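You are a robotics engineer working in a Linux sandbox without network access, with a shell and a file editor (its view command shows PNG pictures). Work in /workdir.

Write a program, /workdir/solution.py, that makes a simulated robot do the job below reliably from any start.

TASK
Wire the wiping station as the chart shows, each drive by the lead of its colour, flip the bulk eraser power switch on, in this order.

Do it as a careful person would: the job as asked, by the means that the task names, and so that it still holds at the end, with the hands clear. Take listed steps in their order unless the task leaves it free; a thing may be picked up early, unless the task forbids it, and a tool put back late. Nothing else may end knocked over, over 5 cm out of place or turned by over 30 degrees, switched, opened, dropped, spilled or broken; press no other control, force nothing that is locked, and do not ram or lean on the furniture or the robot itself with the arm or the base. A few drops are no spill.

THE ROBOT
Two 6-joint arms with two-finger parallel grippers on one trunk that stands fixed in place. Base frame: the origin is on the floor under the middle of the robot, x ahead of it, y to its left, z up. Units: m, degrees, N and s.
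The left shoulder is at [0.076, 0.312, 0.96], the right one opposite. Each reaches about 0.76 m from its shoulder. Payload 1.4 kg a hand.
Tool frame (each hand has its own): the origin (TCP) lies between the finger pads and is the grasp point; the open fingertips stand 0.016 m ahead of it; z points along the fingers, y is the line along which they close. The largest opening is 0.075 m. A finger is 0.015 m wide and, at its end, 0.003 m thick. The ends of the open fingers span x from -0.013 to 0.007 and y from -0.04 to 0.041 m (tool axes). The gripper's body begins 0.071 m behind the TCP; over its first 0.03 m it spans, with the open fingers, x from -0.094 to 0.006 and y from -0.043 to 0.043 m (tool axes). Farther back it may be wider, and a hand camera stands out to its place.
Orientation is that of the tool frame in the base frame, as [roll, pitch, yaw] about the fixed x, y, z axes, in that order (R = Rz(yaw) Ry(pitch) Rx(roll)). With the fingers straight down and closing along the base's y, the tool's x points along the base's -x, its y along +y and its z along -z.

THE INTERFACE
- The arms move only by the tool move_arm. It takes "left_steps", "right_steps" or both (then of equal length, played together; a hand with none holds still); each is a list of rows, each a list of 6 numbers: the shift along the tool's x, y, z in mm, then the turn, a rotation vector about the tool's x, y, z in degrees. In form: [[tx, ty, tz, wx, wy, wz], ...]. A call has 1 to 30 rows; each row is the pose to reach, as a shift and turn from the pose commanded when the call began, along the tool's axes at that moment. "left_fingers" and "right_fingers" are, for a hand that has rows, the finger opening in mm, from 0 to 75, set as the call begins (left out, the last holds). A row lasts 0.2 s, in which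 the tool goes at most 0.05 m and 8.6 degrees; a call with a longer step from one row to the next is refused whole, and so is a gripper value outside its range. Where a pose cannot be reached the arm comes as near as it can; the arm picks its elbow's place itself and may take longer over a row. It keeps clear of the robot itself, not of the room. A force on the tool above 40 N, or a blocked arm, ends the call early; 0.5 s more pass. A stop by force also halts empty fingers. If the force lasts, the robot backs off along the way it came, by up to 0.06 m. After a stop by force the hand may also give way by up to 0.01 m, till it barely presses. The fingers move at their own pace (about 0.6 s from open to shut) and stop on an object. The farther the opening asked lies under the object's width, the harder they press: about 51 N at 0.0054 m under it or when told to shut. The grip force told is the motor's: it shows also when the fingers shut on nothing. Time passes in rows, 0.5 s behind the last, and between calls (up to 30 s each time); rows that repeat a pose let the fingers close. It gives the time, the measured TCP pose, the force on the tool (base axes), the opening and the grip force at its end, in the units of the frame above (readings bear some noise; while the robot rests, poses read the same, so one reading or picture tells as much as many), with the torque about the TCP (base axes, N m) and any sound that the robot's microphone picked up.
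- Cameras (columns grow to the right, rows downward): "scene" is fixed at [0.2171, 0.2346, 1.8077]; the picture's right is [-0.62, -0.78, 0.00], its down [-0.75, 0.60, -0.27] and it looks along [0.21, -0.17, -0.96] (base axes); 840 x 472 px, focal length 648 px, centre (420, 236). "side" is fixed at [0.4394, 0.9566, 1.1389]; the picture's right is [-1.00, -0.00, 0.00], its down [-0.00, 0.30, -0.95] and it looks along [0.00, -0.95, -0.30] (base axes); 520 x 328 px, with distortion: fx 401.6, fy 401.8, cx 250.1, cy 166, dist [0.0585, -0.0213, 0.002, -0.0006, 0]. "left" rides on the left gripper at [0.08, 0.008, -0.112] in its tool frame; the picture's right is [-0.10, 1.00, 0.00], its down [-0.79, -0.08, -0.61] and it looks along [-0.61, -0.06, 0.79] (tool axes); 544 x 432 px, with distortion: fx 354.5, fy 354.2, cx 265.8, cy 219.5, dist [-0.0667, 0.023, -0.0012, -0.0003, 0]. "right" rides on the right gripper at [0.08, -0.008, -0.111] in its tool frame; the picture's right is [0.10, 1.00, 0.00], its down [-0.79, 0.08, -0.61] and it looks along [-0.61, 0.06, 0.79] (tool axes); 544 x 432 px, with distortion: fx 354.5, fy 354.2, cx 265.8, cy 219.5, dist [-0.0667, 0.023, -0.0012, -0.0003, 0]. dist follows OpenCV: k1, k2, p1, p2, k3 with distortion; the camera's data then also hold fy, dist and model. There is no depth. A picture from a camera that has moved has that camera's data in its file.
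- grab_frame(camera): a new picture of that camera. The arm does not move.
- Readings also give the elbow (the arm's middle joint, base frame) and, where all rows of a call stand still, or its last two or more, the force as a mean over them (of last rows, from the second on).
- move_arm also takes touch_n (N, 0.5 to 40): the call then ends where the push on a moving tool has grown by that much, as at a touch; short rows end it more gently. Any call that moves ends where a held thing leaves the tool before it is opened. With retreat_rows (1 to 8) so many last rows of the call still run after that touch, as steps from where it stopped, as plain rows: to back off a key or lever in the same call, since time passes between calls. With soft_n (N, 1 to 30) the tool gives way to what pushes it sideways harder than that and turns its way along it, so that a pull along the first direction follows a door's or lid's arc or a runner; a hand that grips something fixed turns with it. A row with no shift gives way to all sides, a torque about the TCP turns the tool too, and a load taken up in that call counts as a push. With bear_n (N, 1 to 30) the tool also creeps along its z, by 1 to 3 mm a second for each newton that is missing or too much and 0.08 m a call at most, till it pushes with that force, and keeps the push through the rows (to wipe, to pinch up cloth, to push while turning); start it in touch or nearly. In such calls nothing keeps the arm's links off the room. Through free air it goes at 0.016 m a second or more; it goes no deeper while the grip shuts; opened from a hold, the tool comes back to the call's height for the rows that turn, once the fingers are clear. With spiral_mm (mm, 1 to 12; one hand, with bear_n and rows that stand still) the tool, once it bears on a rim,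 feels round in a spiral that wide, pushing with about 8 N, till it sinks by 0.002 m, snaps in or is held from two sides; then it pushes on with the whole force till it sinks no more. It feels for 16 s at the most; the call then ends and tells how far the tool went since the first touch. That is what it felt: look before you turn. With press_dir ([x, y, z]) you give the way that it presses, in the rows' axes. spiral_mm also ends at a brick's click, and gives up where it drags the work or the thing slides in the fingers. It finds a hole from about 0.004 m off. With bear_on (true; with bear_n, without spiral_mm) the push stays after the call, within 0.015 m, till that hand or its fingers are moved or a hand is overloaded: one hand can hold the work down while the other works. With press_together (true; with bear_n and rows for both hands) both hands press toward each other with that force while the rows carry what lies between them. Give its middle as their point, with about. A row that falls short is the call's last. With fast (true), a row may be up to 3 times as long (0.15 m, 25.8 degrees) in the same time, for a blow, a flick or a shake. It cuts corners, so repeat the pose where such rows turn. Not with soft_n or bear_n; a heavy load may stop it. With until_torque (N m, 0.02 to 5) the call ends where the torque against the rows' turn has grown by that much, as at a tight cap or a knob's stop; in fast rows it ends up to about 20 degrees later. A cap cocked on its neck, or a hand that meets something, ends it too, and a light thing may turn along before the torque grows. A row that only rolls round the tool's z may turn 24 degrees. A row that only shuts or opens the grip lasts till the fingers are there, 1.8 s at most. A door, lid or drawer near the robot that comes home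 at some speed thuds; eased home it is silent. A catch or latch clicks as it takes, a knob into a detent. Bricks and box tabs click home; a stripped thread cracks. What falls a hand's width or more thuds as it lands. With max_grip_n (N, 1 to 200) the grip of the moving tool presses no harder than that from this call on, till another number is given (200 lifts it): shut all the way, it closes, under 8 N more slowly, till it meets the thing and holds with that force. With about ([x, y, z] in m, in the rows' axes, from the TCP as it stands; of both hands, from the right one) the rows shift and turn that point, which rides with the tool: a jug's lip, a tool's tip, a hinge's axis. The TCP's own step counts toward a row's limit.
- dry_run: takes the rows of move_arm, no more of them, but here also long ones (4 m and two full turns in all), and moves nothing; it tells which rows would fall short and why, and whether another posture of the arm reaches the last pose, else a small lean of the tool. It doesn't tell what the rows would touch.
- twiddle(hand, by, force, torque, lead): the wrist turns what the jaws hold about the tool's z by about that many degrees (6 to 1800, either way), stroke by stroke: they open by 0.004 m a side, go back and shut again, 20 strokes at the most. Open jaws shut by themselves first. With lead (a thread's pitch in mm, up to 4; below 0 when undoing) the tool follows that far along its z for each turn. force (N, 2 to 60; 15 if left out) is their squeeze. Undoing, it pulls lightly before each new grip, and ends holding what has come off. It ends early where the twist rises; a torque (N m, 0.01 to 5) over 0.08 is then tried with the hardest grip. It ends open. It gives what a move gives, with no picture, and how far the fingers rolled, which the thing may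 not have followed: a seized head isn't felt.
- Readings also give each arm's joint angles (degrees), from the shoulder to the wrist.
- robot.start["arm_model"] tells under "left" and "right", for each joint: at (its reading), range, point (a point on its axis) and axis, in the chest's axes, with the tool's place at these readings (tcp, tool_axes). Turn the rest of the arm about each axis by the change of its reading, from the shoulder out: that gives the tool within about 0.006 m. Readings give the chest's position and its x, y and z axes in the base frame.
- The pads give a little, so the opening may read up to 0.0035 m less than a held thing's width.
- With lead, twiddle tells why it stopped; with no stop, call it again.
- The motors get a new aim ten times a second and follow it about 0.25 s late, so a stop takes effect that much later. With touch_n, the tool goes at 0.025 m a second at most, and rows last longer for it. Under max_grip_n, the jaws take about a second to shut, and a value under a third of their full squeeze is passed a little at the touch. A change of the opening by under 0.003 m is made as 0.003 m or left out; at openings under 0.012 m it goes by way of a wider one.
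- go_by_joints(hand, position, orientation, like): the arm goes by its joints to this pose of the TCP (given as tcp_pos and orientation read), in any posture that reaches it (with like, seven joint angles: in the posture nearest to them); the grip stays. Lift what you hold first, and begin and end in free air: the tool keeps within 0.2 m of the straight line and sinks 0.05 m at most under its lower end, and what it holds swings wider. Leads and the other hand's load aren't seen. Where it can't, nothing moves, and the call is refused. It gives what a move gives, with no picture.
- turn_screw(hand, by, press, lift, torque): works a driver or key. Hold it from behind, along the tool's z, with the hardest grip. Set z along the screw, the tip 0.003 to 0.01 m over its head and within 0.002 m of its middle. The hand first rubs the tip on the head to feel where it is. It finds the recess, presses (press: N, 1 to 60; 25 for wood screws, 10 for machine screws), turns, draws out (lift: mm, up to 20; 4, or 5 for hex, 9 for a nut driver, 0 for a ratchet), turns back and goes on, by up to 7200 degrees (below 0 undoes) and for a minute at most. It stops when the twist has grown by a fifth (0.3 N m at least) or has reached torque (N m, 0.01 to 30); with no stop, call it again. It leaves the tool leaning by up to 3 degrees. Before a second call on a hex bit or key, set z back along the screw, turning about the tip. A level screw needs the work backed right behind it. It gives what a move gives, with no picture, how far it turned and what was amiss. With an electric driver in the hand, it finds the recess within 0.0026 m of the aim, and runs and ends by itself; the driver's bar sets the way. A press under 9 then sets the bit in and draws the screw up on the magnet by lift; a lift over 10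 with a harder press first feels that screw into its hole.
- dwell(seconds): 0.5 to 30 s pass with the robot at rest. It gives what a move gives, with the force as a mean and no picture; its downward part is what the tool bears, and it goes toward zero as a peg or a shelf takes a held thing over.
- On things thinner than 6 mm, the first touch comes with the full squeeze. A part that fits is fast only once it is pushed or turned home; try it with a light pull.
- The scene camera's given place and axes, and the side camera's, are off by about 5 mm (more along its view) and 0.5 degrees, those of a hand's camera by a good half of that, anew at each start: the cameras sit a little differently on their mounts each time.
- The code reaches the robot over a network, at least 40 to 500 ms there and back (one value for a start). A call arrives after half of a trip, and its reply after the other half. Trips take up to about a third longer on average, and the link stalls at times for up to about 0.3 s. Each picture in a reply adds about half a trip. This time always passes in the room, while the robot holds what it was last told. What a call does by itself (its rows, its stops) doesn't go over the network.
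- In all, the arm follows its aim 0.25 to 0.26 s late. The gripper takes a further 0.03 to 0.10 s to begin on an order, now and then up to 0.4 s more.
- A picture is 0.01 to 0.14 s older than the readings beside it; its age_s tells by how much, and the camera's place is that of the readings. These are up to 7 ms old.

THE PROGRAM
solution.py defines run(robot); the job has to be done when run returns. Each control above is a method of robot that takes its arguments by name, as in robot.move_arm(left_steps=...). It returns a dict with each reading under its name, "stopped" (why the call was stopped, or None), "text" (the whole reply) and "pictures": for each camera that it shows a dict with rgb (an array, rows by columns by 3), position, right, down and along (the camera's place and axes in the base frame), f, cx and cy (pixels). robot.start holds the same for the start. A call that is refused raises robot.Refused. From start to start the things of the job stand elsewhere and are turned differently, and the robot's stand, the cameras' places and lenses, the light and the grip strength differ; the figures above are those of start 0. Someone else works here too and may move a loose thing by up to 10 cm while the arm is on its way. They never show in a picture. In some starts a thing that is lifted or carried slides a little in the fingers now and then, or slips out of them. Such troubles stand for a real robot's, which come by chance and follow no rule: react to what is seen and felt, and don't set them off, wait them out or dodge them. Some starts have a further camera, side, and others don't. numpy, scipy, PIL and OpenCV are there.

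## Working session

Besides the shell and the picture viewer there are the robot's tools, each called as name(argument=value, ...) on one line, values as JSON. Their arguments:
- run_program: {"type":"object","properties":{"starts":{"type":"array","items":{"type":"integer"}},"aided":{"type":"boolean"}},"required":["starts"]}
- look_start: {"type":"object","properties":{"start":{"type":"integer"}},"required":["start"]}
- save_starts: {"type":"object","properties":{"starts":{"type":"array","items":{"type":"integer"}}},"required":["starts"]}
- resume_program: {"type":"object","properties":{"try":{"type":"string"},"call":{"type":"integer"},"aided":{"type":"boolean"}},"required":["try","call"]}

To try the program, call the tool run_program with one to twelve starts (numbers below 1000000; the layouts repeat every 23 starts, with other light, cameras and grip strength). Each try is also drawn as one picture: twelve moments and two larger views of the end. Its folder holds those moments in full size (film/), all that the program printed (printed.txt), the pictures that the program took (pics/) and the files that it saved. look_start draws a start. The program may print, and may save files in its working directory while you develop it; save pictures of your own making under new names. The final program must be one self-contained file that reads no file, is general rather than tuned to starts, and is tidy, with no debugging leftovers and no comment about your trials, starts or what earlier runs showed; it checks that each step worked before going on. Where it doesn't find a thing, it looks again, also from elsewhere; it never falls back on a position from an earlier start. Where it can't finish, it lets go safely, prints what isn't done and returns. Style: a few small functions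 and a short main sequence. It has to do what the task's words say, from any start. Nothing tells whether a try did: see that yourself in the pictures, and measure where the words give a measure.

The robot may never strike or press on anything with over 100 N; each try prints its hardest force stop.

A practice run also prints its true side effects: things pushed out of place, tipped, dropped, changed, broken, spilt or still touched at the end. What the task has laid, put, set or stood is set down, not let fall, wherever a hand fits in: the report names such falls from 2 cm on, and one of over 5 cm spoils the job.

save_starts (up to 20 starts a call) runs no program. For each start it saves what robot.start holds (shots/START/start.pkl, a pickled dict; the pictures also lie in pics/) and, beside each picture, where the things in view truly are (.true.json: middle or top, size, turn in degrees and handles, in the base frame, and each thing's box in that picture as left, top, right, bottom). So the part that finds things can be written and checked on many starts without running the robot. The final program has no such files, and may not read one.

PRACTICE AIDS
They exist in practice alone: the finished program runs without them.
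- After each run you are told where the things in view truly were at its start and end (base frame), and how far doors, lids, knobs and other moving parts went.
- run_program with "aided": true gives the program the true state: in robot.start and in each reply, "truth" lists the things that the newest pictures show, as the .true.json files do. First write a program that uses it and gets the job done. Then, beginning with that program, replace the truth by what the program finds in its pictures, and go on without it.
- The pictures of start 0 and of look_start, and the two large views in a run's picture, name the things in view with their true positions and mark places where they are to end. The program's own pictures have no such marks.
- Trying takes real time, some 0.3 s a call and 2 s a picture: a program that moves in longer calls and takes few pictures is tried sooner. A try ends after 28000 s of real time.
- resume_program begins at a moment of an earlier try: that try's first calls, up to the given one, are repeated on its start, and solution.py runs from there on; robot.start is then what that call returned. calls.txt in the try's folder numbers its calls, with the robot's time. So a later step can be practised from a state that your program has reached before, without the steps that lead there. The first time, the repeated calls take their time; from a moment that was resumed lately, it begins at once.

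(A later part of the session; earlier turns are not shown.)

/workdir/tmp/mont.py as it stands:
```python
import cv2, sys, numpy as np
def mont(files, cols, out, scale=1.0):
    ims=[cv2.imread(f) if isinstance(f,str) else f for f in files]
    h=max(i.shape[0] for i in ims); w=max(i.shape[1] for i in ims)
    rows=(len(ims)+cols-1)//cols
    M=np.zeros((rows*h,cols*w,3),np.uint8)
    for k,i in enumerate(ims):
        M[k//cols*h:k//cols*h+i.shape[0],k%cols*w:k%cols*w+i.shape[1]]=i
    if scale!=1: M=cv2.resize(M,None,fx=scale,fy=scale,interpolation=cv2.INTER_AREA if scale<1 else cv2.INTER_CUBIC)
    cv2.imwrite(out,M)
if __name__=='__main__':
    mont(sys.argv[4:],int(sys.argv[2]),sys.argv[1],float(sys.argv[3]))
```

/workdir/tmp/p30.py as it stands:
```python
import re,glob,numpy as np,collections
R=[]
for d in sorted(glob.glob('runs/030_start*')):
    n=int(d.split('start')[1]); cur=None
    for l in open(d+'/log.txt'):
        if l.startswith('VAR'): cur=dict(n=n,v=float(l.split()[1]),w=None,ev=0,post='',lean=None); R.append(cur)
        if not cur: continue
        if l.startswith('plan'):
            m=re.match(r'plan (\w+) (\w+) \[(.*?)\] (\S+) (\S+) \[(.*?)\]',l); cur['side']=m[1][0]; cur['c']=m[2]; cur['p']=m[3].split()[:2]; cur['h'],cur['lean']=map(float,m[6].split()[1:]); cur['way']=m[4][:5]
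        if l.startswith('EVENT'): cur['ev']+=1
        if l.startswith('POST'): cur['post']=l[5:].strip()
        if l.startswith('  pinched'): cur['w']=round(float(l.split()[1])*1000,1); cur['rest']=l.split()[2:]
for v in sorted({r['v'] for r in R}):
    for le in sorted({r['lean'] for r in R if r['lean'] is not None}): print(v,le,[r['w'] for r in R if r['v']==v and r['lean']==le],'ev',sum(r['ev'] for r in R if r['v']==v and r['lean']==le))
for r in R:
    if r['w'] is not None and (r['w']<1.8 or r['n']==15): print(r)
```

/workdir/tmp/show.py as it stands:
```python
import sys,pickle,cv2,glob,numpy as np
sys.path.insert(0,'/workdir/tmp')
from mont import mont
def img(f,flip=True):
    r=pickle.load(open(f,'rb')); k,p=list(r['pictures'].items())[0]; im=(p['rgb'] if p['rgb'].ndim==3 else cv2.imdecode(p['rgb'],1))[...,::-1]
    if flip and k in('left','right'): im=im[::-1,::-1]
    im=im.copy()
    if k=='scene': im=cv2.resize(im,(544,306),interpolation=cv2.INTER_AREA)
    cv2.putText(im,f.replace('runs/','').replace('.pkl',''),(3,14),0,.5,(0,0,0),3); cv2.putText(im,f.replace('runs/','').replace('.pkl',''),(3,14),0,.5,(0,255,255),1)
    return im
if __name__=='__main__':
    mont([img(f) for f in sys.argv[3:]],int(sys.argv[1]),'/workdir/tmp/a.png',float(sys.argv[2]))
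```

run_program(starts=[15,3,49,51,56,57,16,48])

```text
start 15: the program ran to its end; ended at 345 s after 207 calls; force stops 0; side effects: wiping blue lead b is still touched; picture: runs/031_start15/film.png
truly, at the start (base frame, m): red drive lead middle [0.651, 0.306, 0.743]; red drive plug middle [0.688, 0.207, 0.745], turned -146.0 degrees; red drive plug middle [0.729, 0.235, 0.745], turned -146.0 degrees; yellow drive lead middle [0.35, 0.355, 0.743]; yellow drive plug middle [0.35, 0.249, 0.745], turned -167.0 degrees; yellow drive plug middle [0.398, 0.261, 0.745], turned -167.0 degrees; green drive lead middle [0.432, 0.321, 0.743]; green drive plug middle [0.458, 0.219, 0.745], turned -152.0 degrees; green drive plug middle [0.502, 0.242, 0.745], turned -152.0 degrees; blue drive lead middle [0.63, -0.263, 0.743]; blue drive plug middle [0.621, -0.158, 0.745], turned -9.0 degrees; blue drive plug middle [0.67, -0.166, 0.745], turned -9.0 degrees; white drive lead middle [0.37, -0.282, 0.743]; white drive plug middle [0.359, -0.177, 0.745], turned -8.0 degrees; white drive plug middle [0.408, -0.184, 0.745], turned -8.0 degrees; orange drive lead middle [0.496, -0.249, 0.743]
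truly, at the end (base frame, m): red drive lead middle [0.651, 0.306, 0.743]; red drive plug middle [0.688, 0.207, 0.745], turned -146.0 degrees; red drive plug middle [0.729, 0.235, 0.745], turned -146.0 degrees; yellow drive lead middle [0.35, 0.355, 0.743]; yellow drive plug middle [0.35, 0.249, 0.745], turned -167.0 degrees; yellow drive plug middle [0.398, 0.261, 0.745], turned -167.0 degrees; green drive lead middle [0.432, 0.321, 0.743]; green drive plug middle [0.458, 0.219, 0.745], turned -152.0 degrees; green drive plug middle [0.502, 0.242, 0.745], turned -152.0 degrees; blue drive lead middle [0.43, 0.025, 1.066]; blue drive plug middle [0.41, 0.024, 0.885], turned 164.0 degrees; blue drive plug middle [0.419, 0.065, 1.162], turned 20.0 degrees; white drive lead middle [0.37, -0.282, 0.743]; white drive plug middle [0.359, -0.177, 0.745], turned -8.0 degrees; white drive plug middle [0.408, -0.184, 0.745], turned -8.0 degrees; orange drive lead middle [0.496, -0.249, 0.743]

start 3: the program crashed; ended at 304 s after 177 calls; force stops 0; side effects: wiping blue lead a is still touched; wiping blue lead b is still touched; picture: runs/031_start3/film.png
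truly, at the start (base frame, m): red drive lead middle [0.568, 0.417, 0.743]; red drive plug middle [0.542, 0.315, 0.745], turned 180.0 degrees; red drive plug middle [0.592, 0.314, 0.745], turned 180.0 degrees; yellow drive lead middle [0.393, 0.347, 0.744]; yellow drive plug middle [0.346, 0.25, 0.745], turned 165.0 degrees; yellow drive plug middle [0.397, 0.244, 0.745], turned 165.0 degrees; green drive lead middle [0.447, 0.4, 0.743]; green drive plug middle [0.451, 0.301, 0.746], turned -159.0 degrees; green drive plug middle [0.499, 0.303, 0.745], turned -163.0 degrees; blue drive lead middle [0.659, -0.221, 0.743]; blue drive plug middle [0.586, -0.144, 0.745], turned 30.0 degrees; blue drive plug middle [0.629, -0.119, 0.745], turned 30.0 degrees; white drive lead middle [0.385, -0.27, 0.743]; white drive plug middle [0.351, -0.17, 0.745], turned 5.0 degrees; white drive plug middle [0.401, -0.166, 0.745], turned 5.0 degrees; orange drive lead middle [0.492, -0.229, 0.743]
truly, at the end (base frame, m): red drive lead middle [0.568, 0.417, 0.743]; red drive plug middle [0.542, 0.315, 0.745], turned 180.0 degrees; red drive plug middle [0.592, 0.314, 0.745], turned 180.0 degrees; yellow drive lead middle [0.393, 0.347, 0.744]; yellow drive plug middle [0.346, 0.25, 0.745], turned 165.0 degrees; yellow drive plug middle [0.397, 0.244, 0.745], turned 165.0 degrees; green drive lead middle [0.447, 0.4, 0.743]; green drive plug middle [0.451, 0.301, 0.746], turned -159.0 degrees; green drive plug middle [0.499, 0.303, 0.745], turned -163.0 degrees; blue drive lead middle [0.418, 0.028, 1.065]; blue drive plug middle [0.403, 0.031, 0.884], turned 137.0 degrees; blue drive plug middle [0.414, 0.073, 1.159], turned 21.0 degrees; white drive lead middle [0.385, -0.27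, 0.743]; white drive plug middle [0.351, -0.17, 0.745], turned 5.0 degrees; white drive plug middle [0.401, -0.166, 0.745], turned 5.0 degrees; orange drive lead middle [0.487, -0.23, 0.743]
Traceback (most recent call last):
  File "solution.py", line 1385, in run
    try: job_run(Rec(robot,not os.environ.get('FAKE')))
         ~~~~~~~^^^^^^^^^^^^^^^^^^^^^^^^^^^^^^^^^^^^^^^
  File "solution.py", line 1423, in job_run
    return pinch_test(arms,station,'right','blue','white')
  File "solution.py", line 1415, in pinch_test
    if plan.way: wire(arms,station,side,plan)
                 ~~~~^^^^^^^^^^^^^^^^^^^^^^^^
  File "solution.py", line 1270, in wire
    arms.robot.check("both", arms, station, plan.colour, side)  #D
    ~~~~~~~~~~~~~~~~^^^^^^^^^^^^^^^^^^^^^^^^^^^^^^^^^^^^^^^^^^
  File "solution.py", line 1378, in check
    print('CHECK',name,s.n,arms.state['t']); pickle.dump(({k:v for k,v in arms.__dict__.items() if k not in('robot','state')},[dict(vars(x)) if isinstance(x,Station) else x for x in rest]),open(f'c{s.n:03d}_{name}.pkl','wb'))
                                             ~~~~~~~~~~~^^^^^^^^^^^^^^^^^^^^^^^^^^^^^^^^^^^^^^^^^^^^^^^^^^^^^^^^^^^^^^^^^^^^^^^^^^^^^^^^^^^^^^^^^^^^^^^^^^^^^^^^^^^^^^^^^^^^^^^^^^^^^^^^^^^^^^^^^^^^^^^^^^^^^^^^^^^^^^^^^^^^^^^^^
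AttributeError: Can't get local object 'pinch_test.<locals>.hooked'

start 49: the program crashed; ended at 269 s after 174 calls; force stops 0; side effects: wiping blue lead a is still touched; wiping blue lead b is still touched; picture: runs/031_start49/film.png
truly, at the start (base frame, m): red drive lead middle [0.568, 0.417, 0.743]; red drive plug middle [0.542, 0.315, 0.745], turned 180.0 degrees; red drive plug middle [0.592, 0.315, 0.745], turned 180.0 degrees; yellow drive lead middle [0.393, 0.347, 0.744]; yellow drive plug middle [0.346, 0.25, 0.745], turned 165.0 degrees; yellow drive plug middle [0.397, 0.244, 0.745], turned 165.0 degrees; green drive lead middle [0.447, 0.4, 0.743]; green drive plug middle [0.451, 0.301, 0.746], turned -159.0 degrees; green drive plug middle [0.499, 0.303, 0.745], turned -163.0 degrees; blue drive lead middle [0.659, -0.221, 0.743]; blue drive plug middle [0.586, -0.144, 0.745], turned 30.0 degrees; blue drive plug middle [0.629, -0.119, 0.745], turned 30.0 degrees; white drive lead middle [0.385, -0.27, 0.743]; white drive plug middle [0.351, -0.17, 0.745], turned 5.0 degrees; white drive plug middle [0.401, -0.166, 0.745], turned 5.0 degrees; orange drive lead middle [0.492, -0.229, 0.743]
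truly, at the end (base frame, m): red drive lead middle [0.568, 0.417, 0.743]; red drive plug middle [0.542, 0.315, 0.745], turned 180.0 degrees; red drive plug middle [0.592, 0.315, 0.745], turned 180.0 degrees; yellow drive lead middle [0.393, 0.347, 0.744]; yellow drive plug middle [0.346, 0.25, 0.745], turned 165.0 degrees; yellow drive plug middle [0.397, 0.244, 0.745], turned 165.0 degrees; green drive lead middle [0.447, 0.4, 0.743]; green drive plug middle [0.451, 0.301, 0.746], turned -159.0 degrees; green drive plug middle [0.499, 0.303, 0.745], turned -163.0 degrees; blue drive lead middle [0.427, 0.03, 1.064]; blue drive plug middle [0.406, 0.03, 0.884], turned 158.0 degrees; blue drive plug middle [0.418, 0.073, 1.155], turned 20.0 degrees; white drive lead middle [0.378, -0.27, 0.743]; white drive plug middle [0.349, -0.17, 0.745], turned -3.0 degrees; white drive plug middle [0.401, -0.166, 0.745], turned 5.0 degrees; orange drive lead middle [0.486, -0.23, 0.743]
Traceback (most recent call last):
  File "solution.py", line 1385, in run
    try: job_run(Rec(robot,not os.environ.get('FAKE')))
         ~~~~~~~^^^^^^^^^^^^^^^^^^^^^^^^^^^^^^^^^^^^^^^
  File "solution.py", line 1423, in job_run
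    return pinch_test(arms,station,'right','blue','white')
  File "solution.py", line 1415, in pinch_test
    if plan.way: wire(arms,station,side,plan)
                 ~~~~^^^^^^^^^^^^^^^^^^^^^^^^
  File "solution.py", line 1270, in wire
    arms.robot.check("both", arms, station, plan.colour, side)  #D
    ~~~~~~~~~~~~~~~~^^^^^^^^^^^^^^^^^^^^^^^^^^^^^^^^^^^^^^^^^^
  File "solution.py", line 1378, in check
    print('CHECK',name,s.n,arms.state['t']); pickle.dump(({k:v for k,v in arms.__dict__.items() if k not in('robot','state')},[dict(vars(x)) if isinstance(x,Station) else x for x in rest]),open(f'c{s.n:03d}_{name}.pkl','wb'))
                                             ~~~~~~~~~~~^^^^^^^^^^^^^^^^^^^^^^^^^^^^^^^^^^^^^^^^^^^^^^^^^^^^^^^^^^^^^^^^^^^^^^^^^^^^^^^^^^^^^^^^^^^^^^^^^^^^^^^^^^^^^^^^^^^^^^^^^^^^^^^^^^^^^^^^^^^^^^^^^^^^^^^^^^^^^^^^^^^^^^^^^
AttributeError: Can't get local object 'pinch_test.<locals>.hooked'

start 51: the program crashed; ended at 289 s after 181 calls; force stops 0; side effects: wiping red lead a is still touched; wiping red lead b is still touched; picture: runs/031_start51/film.png
truly, at the start (base frame, m): red drive lead middle [0.634, 0.377, 0.743]; red drive plug middle [0.621, 0.272, 0.745], turned -173.0 degrees; red drive plug middle [0.671, 0.278, 0.745], turned -173.0 degrees; yellow drive lead middle [0.418, 0.391, 0.743]; yellow drive plug middle [0.368, 0.298, 0.745], turned 165.0 degrees; yellow drive plug middle [0.416, 0.286, 0.745], turned 165.0 degrees; green drive lead middle [0.501, 0.372, 0.743]; green drive plug middle [0.475, 0.269, 0.745], turned 179.0 degrees; green drive plug middle [0.525, 0.269, 0.745], turned 179.0 degrees; blue drive lead middle [0.6, -0.276, 0.743]; blue drive plug middle [0.572, -0.174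, 0.745], turned 2.0 degrees; blue drive plug middle [0.622, -0.173, 0.745], turned 2.0 degrees; white drive lead middle [0.403, -0.28, 0.743]; white drive plug middle [0.392, -0.175, 0.745], turned -8.0 degrees; white drive plug middle [0.442, -0.181, 0.745], turned -8.0 degrees; orange drive lead middle [0.521, -0.275, 0.743]
truly, at the end (base frame, m): red drive lead middle [0.42, 0.027, 1.064]; red drive plug middle [0.403, 0.024, 0.884], turned 40.0 degrees; red drive plug middle [0.415, -0.017, 1.157], turned 159.0 degrees; yellow drive lead middle [0.418, 0.391, 0.743]; yellow drive plug middle [0.368, 0.298, 0.745], turned 165.0 degrees; yellow drive plug middle [0.416, 0.286, 0.745], turned 165.0 degrees; green drive lead middle [0.495, 0.372, 0.743]; green drive plug middle [0.475, 0.269, 0.745], turned 179.0 degrees; green drive plug middle [0.524, 0.269, 0.745], turned -177.0 degrees; blue drive lead middle [0.6, -0.276, 0.743]; blue drive plug middle [0.572, -0.174, 0.745], turned 2.0 degrees; blue drive plug middle [0.622, -0.173, 0.745], turned 2.0 degrees; white drive lead middle [0.403, -0.28, 0.743]; white drive plug middle [0.392, -0.175, 0.745], turned -8.0 degrees; white drive plug middle [0.442, -0.181, 0.745], turned -8.0 degrees; orange drive lead middle [0.521, -0.275, 0.743]
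Traceback (most recent call last):
  File "solution.py", line 1385, in run
    try: job_run(Rec(robot,not os.environ.get('FAKE')))
         ~~~~~~~^^^^^^^^^^^^^^^^^^^^^^^^^^^^^^^^^^^^^^^
  File "solution.py", line 1422, in job_run
    if N in (48,52,51,22,57,16,12,5): return pinch_test(arms,station,'left','red','yellow')
                                             ~~~~~~~~~~^^^^^^^^^^^^^^^^^^^^^^^^^^^^^^^^^^^^
  File "solution.py", line 1415, in pinch_test
    if plan.way: wire(arms,station,side,plan)
                 ~~~~^^^^^^^^^^^^^^^^^^^^^^^^
  File "solution.py", line 1270, in wire
    arms.robot.check("both", arms, station, plan.colour, side)  #D
    ~~~~~~~~~~~~~~~~^^^^^^^^^^^^^^^^^^^^^^^^^^^^^^^^^^^^^^^^^^
  File "solution.py", line 1378, in check
    print('CHECK',name,s.n,arms.state['t']); pickle.dump(({k:v for k,v in arms.__dict__.items() if k not in('robot','state')},[dict(vars(x)) if isinstance(x,Station) else x for x in rest]),open(f'c{s.n:03d}_{name}.pkl','wb'))
                                             ~~~~~~~~~~~^^^^^^^^^^^^^^^^^^^^^^^^^^^^^^^^^^^^^^^^^^^^^^^^^^^^^^^^^^^^^^^^^^^^^^^^^^^^^^^^^^^^^^^^^^^^^^^^^^^^^^^^^^^^^^^^^^^^^^^^^^^^^^^^^^^^^^^^^^^^^^^^^^^^^^^^^^^^^^^^^^^^^^^^^
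AttributeError: Can't get local object 'pinch_test.<locals>.hooked'

start 56: the program ran to its end; ended at 234 s after 159 calls; force stops 0; side effects: none; picture: runs/031_start56/film.png
truly, at the start (base frame, m): red drive lead middle [0.604, 0.366, 0.743]; red drive plug middle [0.582, 0.263, 0.745], turned -179.0 degrees; red drive plug middle [0.631, 0.264, 0.745], turned -179.0 degrees; yellow drive lead middle [0.349, 0.296, 0.743]; yellow drive plug middle [0.34, 0.191, 0.745], turned -172.0 degrees; yellow drive plug middle [0.389, 0.199, 0.745], turned -172.0 degrees; green drive lead middle [0.403, 0.382, 0.743]; green drive plug middle [0.4, 0.277, 0.745], turned -168.0 degrees; green drive plug middle [0.449, 0.287, 0.745], turned -168.0 degrees; blue drive lead middle [0.613, -0.275, 0.743]; blue drive plug middle [0.619, -0.17, 0.745], turned -17.0 degrees; blue drive plug middle [0.667, -0.185, 0.745], turned -17.0 degrees; white drive lead middle [0.352, -0.228, 0.743]; white drive plug middle [0.366, -0.124, 0.745], turned -22.0 degrees; white drive plug middle [0.412, -0.142, 0.745], turned -22.0 degrees; orange drive lead middle [0.539, -0.232, 0.743]
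truly, at the end (base frame, m): red drive lead middle [0.604, 0.366, 0.743]; red drive plug middle [0.582, 0.263, 0.745], turned -179.0 degrees; red drive plug middle [0.631, 0.264, 0.745], turned -179.0 degrees; yellow drive lead middle [0.349, 0.296, 0.743]; yellow drive plug middle [0.34, 0.191, 0.745], turned -172.0 degrees; yellow drive plug middle [0.389, 0.199, 0.745], turned -172.0 degrees; green drive lead middle [0.403, 0.382, 0.743]; green drive plug middle [0.4, 0.277, 0.745], turned -168.0 degrees; green drive plug middle [0.449, 0.287, 0.745], turned -168.0 degrees; blue drive lead middle [0.463, -0.228, 0.763]; blue drive plug middle [0.332, -0.28, 0.747], turned -50.0 degrees; blue drive plug middle [0.608, -0.194, 0.745], turned -68.0 degrees; white drive lead middle [0.353, -0.232, 0.743]; white drive plug middle [0.365, -0.127, 0.745], turned -19.0 degrees; white drive plug middle [0.398, -0.14, 0.745], turned -14.0 degrees; orange drive lead middle [0.514, -0.235, 0.743]

start 57: the program crashed; ended at 294 s after 177 calls; force stops 0; side effects: wiping red lead a is still touched; wiping red lead b is still touched; picture: runs/031_start57/film.png
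truly, at the start (base frame, m): red drive lead middle [0.686, 0.324, 0.743]; red drive plug middle [0.607, 0.254, 0.745], turned 145.0 degrees; red drive plug middle [0.648, 0.226, 0.745], turned 145.0 degrees; yellow drive lead middle [0.422, 0.319, 0.743]; yellow drive plug middle [0.352, 0.24, 0.745], turned 152.0 degrees; yellow drive plug middle [0.396, 0.217, 0.745], turned 152.0 degrees; green drive lead middle [0.532, 0.337, 0.743]; green drive plug middle [0.508, 0.234, 0.745], turned -180.0 degrees; green drive plug middle [0.558, 0.234, 0.745], turned -180.0 degrees; blue drive lead middle [0.599, -0.313, 0.743]; blue drive plug middle [0.583, -0.215, 0.746], turned -7.0 degrees; blue drive plug middle [0.621, -0.208, 0.745], turned 0.0 degrees; white drive lead middle [0.371, -0.287, 0.743]; white drive plug middle [0.377, -0.182, 0.745], turned -17.0 degrees; white drive plug middle [0.425, -0.197, 0.745], turned -17.0 degrees; orange drive lead middle [0.543, -0.294, 0.744]
truly, at the end (base frame, m): red drive lead middle [0.422, 0.031, 1.068]; red drive plug middle [0.405, 0.031, 0.887], turned 44.0 degrees; red drive plug middle [0.418, -0.012, 1.16], turned 161.0 degrees; yellow drive lead middle [0.422, 0.319, 0.743]; yellow drive plug middle [0.352, 0.24, 0.745], turned 152.0 degrees; yellow drive plug middle [0.396, 0.217, 0.745], turned 152.0 degrees; green drive lead middle [0.528, 0.336, 0.743]; green drive plug middle [0.508, 0.234, 0.745], turned -180.0 degrees; green drive plug middle [0.554, 0.233, 0.745], turned -174.0 degrees; blue drive lead middle [0.599, -0.313, 0.743]; blue drive plug middle [0.583, -0.215, 0.746], turned -7.0 degrees; blue drive plug middle [0.621, -0.208, 0.745], turned 0.0 degrees; white drive lead middle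 [0.371, -0.287, 0.743]; white drive plug middle [0.377, -0.182, 0.745], turned -17.0 degrees; white drive plug middle [0.425, -0.197, 0.745], turned -17.0 degrees; orange drive lead middle [0.543, -0.294, 0.744]
Traceback (most recent call last):
  File "solution.py", line 1385, in run
    try: job_run(Rec(robot,not os.environ.get('FAKE')))
         ~~~~~~~^^^^^^^^^^^^^^^^^^^^^^^^^^^^^^^^^^^^^^^
  File "solution.py", line 1422, in job_run
    if N in (48,52,51,22,57,16,12,5): return pinch_test(arms,station,'left','red','yellow')
                                             ~~~~~~~~~~^^^^^^^^^^^^^^^^^^^^^^^^^^^^^^^^^^^^
  File "solution.py", line 1415, in pinch_test
    if plan.way: wire(arms,station,side,plan)
                 ~~~~^^^^^^^^^^^^^^^^^^^^^^^^
  File "solution.py", line 1270, in wire
    arms.robot.check("both", arms, station, plan.colour, side)  #D
    ~~~~~~~~~~~~~~~~^^^^^^^^^^^^^^^^^^^^^^^^^^^^^^^^^^^^^^^^^^
  File "solution.py", line 1378, in check
    print('CHECK',name,s.n,arms.state['t']); pickle.dump(({k:v for k,v in arms.__dict__.items() if k not in('robot','state')},[dict(vars(x)) if isinstance(x,Station) else x for x in rest]),open(f'c{s.n:03d}_{name}.pkl','wb'))
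                                             ~~~~~~~~~~~^^^^^^^^^^^^^^^^^^^^^^^^^^^^^^^^^^^^^^^^^^^^^^^^^^^^^^^^^^^^^^^^^^^^^^^^^^^^^^^^^^^^^^^^^^^^^^^^^^^^^^^^^^^^^^^^^^^^^^^^^^^^^^^^^^^^^^^^^^^^^^^^^^^^^^^^^^^^^^^^^^^^^^^^^
AttributeError: Can't get local object 'pinch_test.<locals>.hooked'

start 16: the program crashed; ended at 291 s after 181 calls; force stops 0; side effects: wiping red lead a is still touched; wiping red lead b is still touched; picture: runs/031_start16/film.png
truly, at the start (base frame, m): red drive lead middle [0.657, 0.371, 0.743]; red drive plug middle [0.627, 0.27, 0.745], turned 177.0 degrees; red drive plug middle [0.677, 0.268, 0.745], turned 177.0 degrees; yellow drive lead middle [0.376, 0.383, 0.743]; yellow drive plug middle [0.39, 0.279, 0.745], turned -159.0 degrees; yellow drive plug middle [0.437, 0.297, 0.745], turned -159.0 degrees; green drive lead middle [0.552, 0.363, 0.743]; green drive plug middle [0.504, 0.27, 0.745], turned 166.0 degrees; green drive plug middle [0.552, 0.258, 0.745], turned 166.0 degrees; blue drive lead middle [0.565, -0.283, 0.743]; blue drive plug middle [0.587, -0.179, 0.745], turned -25.0 degrees; blue drive plug middle [0.632, -0.201, 0.745], turned -25.0 degrees; white drive lead middle [0.428, -0.295, 0.743]; white drive plug middle [0.384, -0.199, 0.745], turned 11.0 degrees; white drive plug middle [0.433, -0.19, 0.745], turned 11.0 degrees; orange drive lead middle [0.53, -0.302, 0.744]
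truly, at the end (base frame, m): red drive lead middle [0.422, 0.033, 1.067]; red drive plug middle [0.406, 0.028, 0.886], turned 58.0 degrees; red drive plug middle [0.426, -0.011, 1.162], turned 160.0 degrees; yellow drive lead middle [0.373, 0.382, 0.743]; yellow drive plug middle [0.387, 0.278, 0.745], turned -158.0 degrees; yellow drive plug middle [0.436, 0.296, 0.745], turned -155.0 degrees; green drive lead middle [0.534, 0.367, 0.743]; green drive plug middle [0.503, 0.269, 0.745], turned 173.0 degrees; green drive plug middle [0.551, 0.259, 0.745], turned 179.0 degrees; blue drive lead middle [0.565, -0.283, 0.743]; blue drive plug middle [0.587, -0.179, 0.745], turned -25.0 degrees; blue drive plug middle [0.632, -0.201, 0.745], turned -25.0 degrees; white drive lead middle [0.428, -0.295, 0.743]; white drive plug middle [0.384, -0.199, 0.745], turned 11.0 degrees; white drive plug middle [0.433, -0.19, 0.745], turned 11.0 degrees; orange drive lead middle [0.53, -0.302, 0.744]
Traceback (most recent call last):
  File "solution.py", line 1385, in run
    try: job_run(Rec(robot,not os.environ.get('FAKE')))
         ~~~~~~~^^^^^^^^^^^^^^^^^^^^^^^^^^^^^^^^^^^^^^^
  File "solution.py", line 1422, in job_run
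    if N in (48,52,51,22,57,16,12,5): return pinch_test(arms,station,'left','red','yellow')
                                             ~~~~~~~~~~^^^^^^^^^^^^^^^^^^^^^^^^^^^^^^^^^^^^
  File "solution.py", line 1415, in pinch_test
    if plan.way: wire(arms,station,side,plan)
                 ~~~~^^^^^^^^^^^^^^^^^^^^^^^^
  File "solution.py", line 1270, in wire
    arms.robot.check("both", arms, station, plan.colour, side)  #D
    ~~~~~~~~~~~~~~~~^^^^^^^^^^^^^^^^^^^^^^^^^^^^^^^^^^^^^^^^^^
  File "solution.py", line 1378, in check
    print('CHECK',name,s.n,arms.state['t']); pickle.dump(({k:v for k,v in arms.__dict__.items() if k not in('robot','state')},[dict(vars(x)) if isinstance(x,Station) else x for x in rest]),open(f'c{s.n:03d}_{name}.pkl','wb'))
                                             ~~~~~~~~~~~^^^^^^^^^^^^^^^^^^^^^^^^^^^^^^^^^^^^^^^^^^^^^^^^^^^^^^^^^^^^^^^^^^^^^^^^^^^^^^^^^^^^^^^^^^^^^^^^^^^^^^^^^^^^^^^^^^^^^^^^^^^^^^^^^^^^^^^^^^^^^^^^^^^^^^^^^^^^^^^^^^^^^^^^^
AttributeError: Can't get local object 'pinch_test.<locals>.hooked'

start 48: the program crashed; ended at 310 s after 187 calls; force stops 0; side effects: wiping red lead a is still touched; wiping red lead b is still touched; picture: runs/031_start48/film.png
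truly, at the start (base frame, m): red drive lead middle [0.711, 0.342, 0.743]; red drive plug middle [0.643, 0.261, 0.745], turned 154.0 degrees; red drive plug middle [0.688, 0.238, 0.745], turned 154.0 degrees; yellow drive lead middle [0.331, 0.212, 0.742]; yellow drive plug middle [0.351, 0.109, 0.745], turned -155.0 degrees; yellow drive plug middle [0.396, 0.129, 0.745], turned -155.0 degrees; green drive lead middle [0.464, 0.334, 0.743]; green drive plug middle [0.488, 0.231, 0.745], turned -153.0 degrees; green drive plug middle [0.533, 0.253, 0.745], turned -153.0 degrees; blue drive lead middle [0.483, -0.321, 0.744]; blue drive plug middle [0.457, -0.218, 0.745], turned 1.0 degrees; blue drive plug middle [0.507, -0.218, 0.745], turned 0.0 degrees; white drive lead middle [0.367, -0.188, 0.743]; white drive plug middle [0.337, -0.087, 0.745], turned 2.0 degrees; white drive plug middle [0.387, -0.085, 0.745], turned 2.0 degrees; orange drive lead middle [0.462, -0.248, 0.743]
truly, at the end (base frame, m): red drive lead middle [0.428, 0.028, 1.068]; red drive plug middle [0.412, 0.019, 0.888], turned 48.0 degrees; red drive plug middle [0.429, -0.014, 1.161], turned 159.0 degrees; yellow drive lead middle [0.336, 0.212, 0.743]; yellow drive plug middle [0.351, 0.109, 0.745], turned -157.0 degrees; yellow drive plug middle [0.401, 0.127, 0.745], turned -156.0 degrees; green drive lead middle [0.464, 0.334, 0.743]; green drive plug middle [0.488, 0.231, 0.745], turned -153.0 degrees; green drive plug middle [0.533, 0.253, 0.745], turned -153.0 degrees; blue drive lead middle [0.483, -0.321, 0.744]; blue drive plug middle [0.457, -0.218, 0.745], turned 1.0 degrees; blue drive plug middle [0.507, -0.218, 0.745], turned 0.0 degrees; white drive lead middle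 [0.367, -0.188, 0.743]; white drive plug middle [0.337, -0.087, 0.745], turned 2.0 degrees; white drive plug middle [0.387, -0.085, 0.745], turned 2.0 degrees; orange drive lead middle [0.462, -0.248, 0.743]
Traceback (most recent call last):
  File "solution.py", line 1385, in run
    try: job_run(Rec(robot,not os.environ.get('FAKE')))
         ~~~~~~~^^^^^^^^^^^^^^^^^^^^^^^^^^^^^^^^^^^^^^^
  File "solution.py", line 1422, in job_run
    if N in (48,52,51,22,57,16,12,5): return pinch_test(arms,station,'left','red','yellow')
                                             ~~~~~~~~~~^^^^^^^^^^^^^^^^^^^^^^^^^^^^^^^^^^^^
  File "solution.py", line 1415, in pinch_test
    if plan.way: wire(arms,station,side,plan)
                 ~~~~^^^^^^^^^^^^^^^^^^^^^^^^
  File "solution.py", line 1270, in wire
    arms.robot.check("both", arms, station, plan.colour, side)  #D
    ~~~~~~~~~~~~~~~~^^^^^^^^^^^^^^^^^^^^^^^^^^^^^^^^^^^^^^^^^^
  File "solution.py", line 1378, in check
    print('CHECK',name,s.n,arms.state['t']); pickle.dump(({k:v for k,v in arms.__dict__.items() if k not in('robot','state')},[dict(vars(x)) if isinstance(x,Station) else x for x in rest]),open(f'c{s.n:03d}_{name}.pkl','wb'))
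                                             ~~~~~~~~~~~^^^^^^^^^^^^^^^^^^^^^^^^^^^^^^^^^^^^^^^^^^^^^^^^^^^^^^^^^^^^^^^^^^^^^^^^^^^^^^^^^^^^^^^^^^^^^^^^^^^^^^^^^^^^^^^^^^^^^^^^^^^^^^^^^^^^^^^^^^^^^^^^^^^^^^^^^^^^^^^^^^^^^^^^^
AttributeError: Can't get local object 'pinch_test.<locals>.hooked'
```

```bash
cd /workdir && sed -e 's/030_/031_/' -e "s/^for r in R:/for r in R:\n    print(r['n'],r['v'],r['lean'],r['post'],'->',r['w'],r.get('rest'),r['p'],r['way'])\nfor r in []:/" tmp/p30.py > tmp/p31.py && python3 tmp/p31.py; grep -h "CAUGHT\|SLIP\|LAY\|EVENT\|cross" runs/031*/log.txt | cut -c1-150
```

```text
6.0 0.0 [0.0, 0.0, 3.2, 0.0, 0.6] ev 0
6.0 30.0 [0.0, 0.0, 0.0, 0.0, 0.0, 0.0, 0.0, 3.4, 0.0, 0.0, 3.2, 3.5, 0.0, 0.0] ev 0
6.0 40.0 [0.0, 0.0] ev 0
15.0 0.0 [3.0, 0.0] ev 0
15.0 30.0 [2.4, 2.6, 2.4, 3.0, 2.3, 2.8, 3.2, 2.7, 2.9, 2.9, 2.9, 2.9, 3.0, 3.0, 3.0, 2.6, 2.4, 2.2, 0.0, 2.6, 3.2, 2.9, 2.2, 2.8] ev 0
15.0 40.0 [] ev 0
28.0 0.0 [2.6] ev 0
28.0 30.0 [2.5, 2.3, 2.1, 2.5, 2.5, 2.2, 2.6, 2.9] ev 0
28.0 40.0 [0.0, 0.0, 0.7, 2.0, 2.4, 1.5, 2.7, 2.4] ev 0
15 6.0 30.0 0.0307 4.0 -> 0.0 ['2.3', '041_rpinch'] ['0.6', '-0.2419'] 0.080
15 15.0 30.0 0.0151 3.6 -> 2.4 ['18.2', '057_rpinch'] ['0.5876', '-0.2507'] 0.086
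15 28.0 40.0 0.0026 18.6 -> 0.0 ['44.2', '073_rpinch'] ['0.5781', '-0.244'] 0.080
15 6.0 0.0 0.0312 4.8 -> 0.0 ['3.8', '089_rpinch'] ['0.397', '-0.267'] 0.080
15 15.0 30.0 0.0156 4.6 -> 2.6 ['18.6', '105_rpinch'] ['0.5826', '-0.2487'] 0.078
15 28.0 40.0 0.0024 18.4 -> 0.0 ['40.8', '121_rpinch'] ['0.5759', '-0.2451'] 0.078
15 6.0 30.0 0.0276 4.5 -> 0.0 ['11.2', '137_rpinch'] ['0.5735', '-0.2507'] 0.080
15 15.0 30.0 0.0132 4.9 -> 2.4 ['18.6', '153_rpinch'] ['0.5763', '-0.2558'] 0.084
16 15.0 30.0 0.0152 3.9 -> 3.0 ['18.6', '037_lpinch'] ['0.6151', '0.3599'] 0.080
16 28.0 30.0 0.0023 33.6 -> 2.5 ['29.3', '053_lpinch'] ['0.611', '0.3699'] 0.082
16 6.0 30.0 0.0248 4.0 -> 0.0 ['9.5', '069_lpinch'] ['0.604', '0.3699'] 0.078
16 15.0 0.0 0.008 5.9 -> 3.0 ['16.1', '085_lpinch'] ['0.346', '0.372'] 0.080
16 28.0 30.0 0.0012 57.9 -> 2.3 ['30.3', '101_lpinch'] ['0.6', '0.3689'] 0.078
16 6.0 30.0 0.023 3.6 -> 0.0 ['44.2', '117_lpinch'] ['0.6017', '0.3781'] 0.080
16 15.0 30.0 0.0023 30.8 -> 2.3 ['31.3', '133_lpinch'] ['0.5996', '0.3821'] 0.084
16 15.0 30.0 0.0028 23.5 -> 2.8 ['23.6', '149_lpinch'] ['0.6006', '0.3811'] 0.080
3 6.0 30.0 0.0305 3.9 -> 0.0 ['2.0', '037_rpinch'] ['0.6248', '-0.2378'] 0.078
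3 15.0 30.0 0.0141 3.3 -> 3.2 ['12.0', '053_rpinch'] ['0.6193', '-0.2424'] 0.080
3 28.0 40.0 0.0009 46.1 -> 0.7 ['45.4', '069_rpinch'] ['0.6116', '-0.2383'] 0.078
3 6.0 0.0 0.0273 3.8 -> 0.0 ['16.6', '085_rpinch'] ['0.357', '-0.271'] 0.080
3 15.0 30.0 0.0152 4.0 -> 2.7 ['18.1', '101_rpinch'] ['0.6111', '-0.2385'] 0.078
3 28.0 40.0 0.0016 39.2 -> 2.0 ['27.4', '117_rpinch'] ['0.604', '-0.2438'] 0.080
3 6.0 30.0 0.0262 3.4 -> 0.0 ['21.1', '133_rpinch'] ['0.6038', '-0.2467'] 0.078
3 15.0 30.0 0.0152 3.7 -> 2.9 ['18.5', '149_rpinch'] ['0.6037', '-0.2499'] 0.080
48 6.0 30.0 0.0336 4.0 -> 0.0 ['4.7', '037_lpinch'] ['0.6485', '0.3331'] 0.050
48 15.0 30.0 0.0078 2.4 -> 2.9 ['21.2', '053_lpinch'] ['0.6466', '0.358'] 0.078
48 28.0 30.0 0.0021 32.9 -> 2.1 ['33.2', '069_lpinch'] ['0.6298', '0.3578'] 0.078
48 6.0 0.0 0.0078 3.4 -> 3.2 ['24.7', '085_lpinch'] ['0.338', '0.25'] None
48 15.0 30.0 0.0116 3.1 -> 2.9 ['22.3', '101_lpinch'] ['0.6307', '0.3649'] 0.082
48 28.0 30.0 0.0023 33.9 -> 2.5 ['29.8', '117_lpinch'] ['0.6267', '0.3669'] 0.080
48 6.0 30.0 0.0116 5.1 -> 3.4 ['7.2', '133_lpinch'] ['0.6287', '0.3719'] 0.080
48 15.0 30.0 0.0146 4.0 -> 2.9 ['19.6', '149_lpinch'] ['0.6256', '0.377'] 0.080
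49 15.0 30.0 0.0165 4.0 -> 3.0 ['16.6', '037_rpinch'] ['0.6209', '-0.2347'] 0.078
49 28.0 30.0 0.002 38.3 -> 2.5 ['27.8', '053_rpinch'] ['0.6119', '-0.2377'] 0.080
49 6.0 40.0 0.0338 4.4 -> 0.0 ['2.2', '069_rpinch'] ['0.6018', '-0.2389'] 0.080
49 15.0 0.0 0.0187 6.5 -> 0.0 ['20.9', '086_rpinch'] ['0.356', '-0.267'] 0.080
49 28.0 30.0 0.0015 51.3 -> 2.2 ['29.0', '102_rpinch'] ['0.6028', '-0.2427'] 0.078
49 6.0 40.0 0.0335 3.7 -> 0.0 ['13.5', '118_rpinch'] ['0.5977', '-0.2431'] 0.076
49 15.0 30.0 0.0152 4.7 -> 3.0 ['17.1', '134_rpinch'] ['0.6005', '-0.2501'] 0.080
49 15.0 30.0 0.0158 4.9 -> 3.0 ['22.0', '150_rpinch'] ['0.5954', '-0.2522'] 0.078
51 6.0 30.0 0.0257 4.4 -> 0.0 ['0.1', '037_lpinch'] ['0.5982', '0.3805'] 0.090
51 15.0 30.0 0.0134 3.8 -> 2.6 ['20.6', '053_lpinch'] ['0.5896', '0.3705'] 0.080
51 28.0 40.0 0.0015 50.6 -> 2.4 ['31.1', '069_lpinch'] ['0.5791', '0.3678'] 0.080
51 6.0 0.0 0.0306 3.5 -> 0.0 ['11.2', '085_lpinch'] ['0.381', '0.394'] 0.078
51 15.0 30.0 0.0156 4.9 -> 2.4 ['29.1', '101_lpinch'] ['0.5781', '0.3735'] 0.082
51 28.0 40.0 0.0033 9.9 -> 1.5 ['32.5', '117_lpinch'] ['0.5723', '0.373'] 0.080
51 6.0 30.0 0.0301 3.9 -> 0.0 ['18.7', '133_lpinch'] ['0.5688', '0.3746'] 0.078
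51 15.0 30.0 0.0156 4.9 -> 2.2 ['34.2', '149_lpinch'] ['0.5668', '0.3756'] 0.078
56 28.0 30.0 0.0026 27.6 -> 2.6 ['28.4', '037_rpinch'] ['0.5934', '-0.2568'] 0.084
56 6.0 30.0 0.0118 4.1 -> 3.2 ['6.8', '053_rpinch'] ['0.5807', '-0.2296'] 0.056
56 15.0 30.0 0.0 5.1 -> 0.0 ['0.1', '075_rpinch'] ['0.5779', '-0.2536'] 0.078
56 28.0 0.0 0.0035 12.4 -> 2.6 ['30.8', '091_rpinch'] ['0.388', '-0.227'] 0.078
56 6.0 30.0 0.0083 3.6 -> 3.5 ['19.2', '107_rpinch'] ['0.5596', '-0.2495'] 0.068
56 15.0 30.0 0.0157 4.5 -> 2.6 ['24.8', '123_rpinch'] ['0.5718', '-0.3226'] None
56 28.0 30.0 0.0026 34.0 -> 2.9 ['28.2', '139_rpinch'] ['0.5722', '-0.3175'] None
56 15.0 30.0 0.0147 4.7 -> 3.2 ['16.6', '155_rpinch'] ['0.5735', '-0.3145'] None
57 6.0 30.0 0.0274 3.8 -> 0.0 ['6.5', '041_lpinch'] ['0.6446', '0.329'] 0.078
57 15.0 30.0 0.0043 4.9 -> 2.9 ['17.2', '057_lpinch'] ['0.6381', '0.3315'] 0.078
57 28.0 40.0 0.0027 26.6 -> 2.7 ['26.5', '073_lpinch'] ['0.6301', '0.3297'] 0.078
57 6.0 0.0 0.0286 4.3 -> 0.6 ['0.1', '089_lpinch'] ['0.389', '0.326'] 0.080
57 15.0 30.0 0.0161 4.3 -> 2.2 ['17.0', '105_lpinch'] ['0.6307', '0.3369'] 0.080
57 28.0 40.0 0.0028 22.1 -> 2.4 ['31.3', '121_lpinch'] ['0.6306', '0.3392'] 0.080
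57 6.0 30.0 0.0304 3.9 -> 0.0 ['11.6', '137_lpinch'] ['0.6305', '0.3452'] 0.080
57 15.0 30.0 0.016 3.7 -> 2.8 ['11.8', '153_lpinch'] ['0.6284', '0.3453'] 0.080
  cross [0.3895 0.0284 0.8576] -41 [-4. -0.  0.] 2.3
CAUGHT 0.0163 [ 4.   0.  -3.6] 167_lclose_on [-0.1  0.1  0.1] 
CAUGHT 0.0163 [-1.   0.   0.9] 171_lclose_on [-0.2  0.3 -0.1] 
  cross [0.4063 0.0193 0.8832] 85 [10. -2. -0.] 0.4
CAUGHT 0.0168 [11.   0.  -2.7] 181_rclose_on [0.1 0.  0.4] 
  cross [0.4085 0.0196 0.8844] 89 [10. -4. -0.] 0.9
CAUGHT 0.0168 [12.   0.  -3.6] 191_rclose_on [-0.1  0.3  0.4] 
  cross [0.4082 0.0217 0.8838] 86 [10. -3. -0.] 0.1
CAUGHT 0.0168 [10.   0.  -2.1] 201_rclose_on [0.  0.1 0.5] 
  cross [0.3856 0.0331 0.8431] 42 [ 4. -1. -0.] 2.2
CAUGHT 0.0161 [ 3.   0.  -3.3] 163_rclose_on [0.1 0.1 0. ] 
CAUGHT 0.0161 [-1.   0.   0.9] 167_rclose_on [0.1 0.3 0.1] 
  cross [0.3991 0.0291 0.8862] -32 [-8.  1. -0.] 4.2
  cross [0.3984 0.0294 0.8865] -32 [-8.  1. -0.] 4.3
CAUGHT 0.0161 [0.  0.  0.9] 181_lclose_on [ 0.2  0.3 -0.2] 
  cross [0.3829 0.0292 0.8402] -46 [-4. -1.  0.] 1.7
CAUGHT 0.0161 [ 1.  0. -0.] 163_lclose_on [-0.2  0.2  0.1] 
  cross [0.4081 0.0262 0.8816] 46 [ 7. -1. -0.] 3.8
CAUGHT 0.0159 [0.  0.  3.3] 173_rclose_on [ 0.1  0.4 -0.2] 
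CAUGHT 0.0159 [1.  0.  0.9] 177_rclose_on [ 0.1  0.5 -0.1] 
  cross [0.3933 0.0487 0.8205] 47 [ 4. -5. -0.] 0.8
  cross [0.3846 0.0109 0.8823] 43 [ 4. -1. -0.] 1.8
CAUGHT 0.0161 [4.  0.  1.2] 169_rclose_on [-0.   0.6 -0. ] 
  cross [0.4044 0.0267 0.8879] -40 [-11.  -3.   0.] 2.7
CAUGHT 0.0161 [-5.   0.   1.2] 179_lclose_on [-0.2  0.4 -0.2] 
CAUGHT 0.0161 [1.  0.  3.9] 183_lclose_on [-0.2  0.5 -0.2] 
CAUGHT 0.0161 [1.  0.  0.3] 187_lclose_on [-0.3  0.5 -0.1] 
  cross [0.3811 0.0318 0.8324] -44 [-4. -1.  0.] 2.8
CAUGHT 0.0163 [ 4.   0.  -1.8] 164_lclose_on [-0.1  0.3  0. ] 
  cross [0.4099 0.0237 0.8846] 66 [12. -5. -1.] 2.6
CAUGHT 0.016 [ 1.   0.  -1.5] 174_rclose_on [0.  0.2 0.2] 
  cross [0.3803 0.0296 0.838 ] 46 [ 4. -1. -0.] 3.1
CAUGHT 0.0161 [ 7.   0.  -0.9] 163_rclose_on [-0.1  0.4 -0. ] 
CAUGHT 0.0161 [-2.   0.  -2.4] 167_rclose_on [-0.1  0.3 -0.1] 
  cross [0.4065 0.0324 0.8857] -49 [-10.  -4.   0.] 4.0
  cross [0.4044 0.0331 0.8864] -47 [-10.  -3.   0.] 4.5
CAUGHT 0.0163 [ 4.   0.  -1.5] 181_lclose_on [-0.1  0.3 -0.2] 
LAY DOWN right
  cross [0.3822 0.0326 0.8232] 45 [ 4. -1. -0.] 2.7
CAUGHT 0.0164 [-1.   0.  -0.6] 167_rclose_on [ 0.1  0.2 -0. ] 
  cross [0.4038 0.0316 0.8883] -43 [-7. -1.  0.] 2.1
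CAUGHT 0.0164 [1.  0.  0.3] 177_lclose_on [-0.   0.4 -0.3] 
```

```bash
cd /workdir
grep -h "pinched" runs/02[568]*/log.txt | awk '{printf "%.1f\n",$2*1000}' | sort -n | uniq -c | tr '\n' ';'; echo; grep -B3 "pinched 0.00[3-9]" runs/02[568]*/log.txt | grep "pinched\|touch" | cut -c1-130; sed -n '/#171/,$p' runs/031_start15/log.txt | cut -c1-210; d=runs/031_start15; python3 tmp/show.py 3 0.9 $d/p17[5-9]* $d/p18[0-9]* $d/p191*
```

```text
     17 0.0;      1 0.6;      1 0.9;      1 1.0;      5 1.2;      3 1.3;      3 1.4;      4 1.5;     15 1.6;     16 1.7;     32 1.8;     21 1.9;     55 2.0;     39 2.1;     20 2.2;      9 2.3;      2 2.4;      1 2.6;      1 2.8;
```

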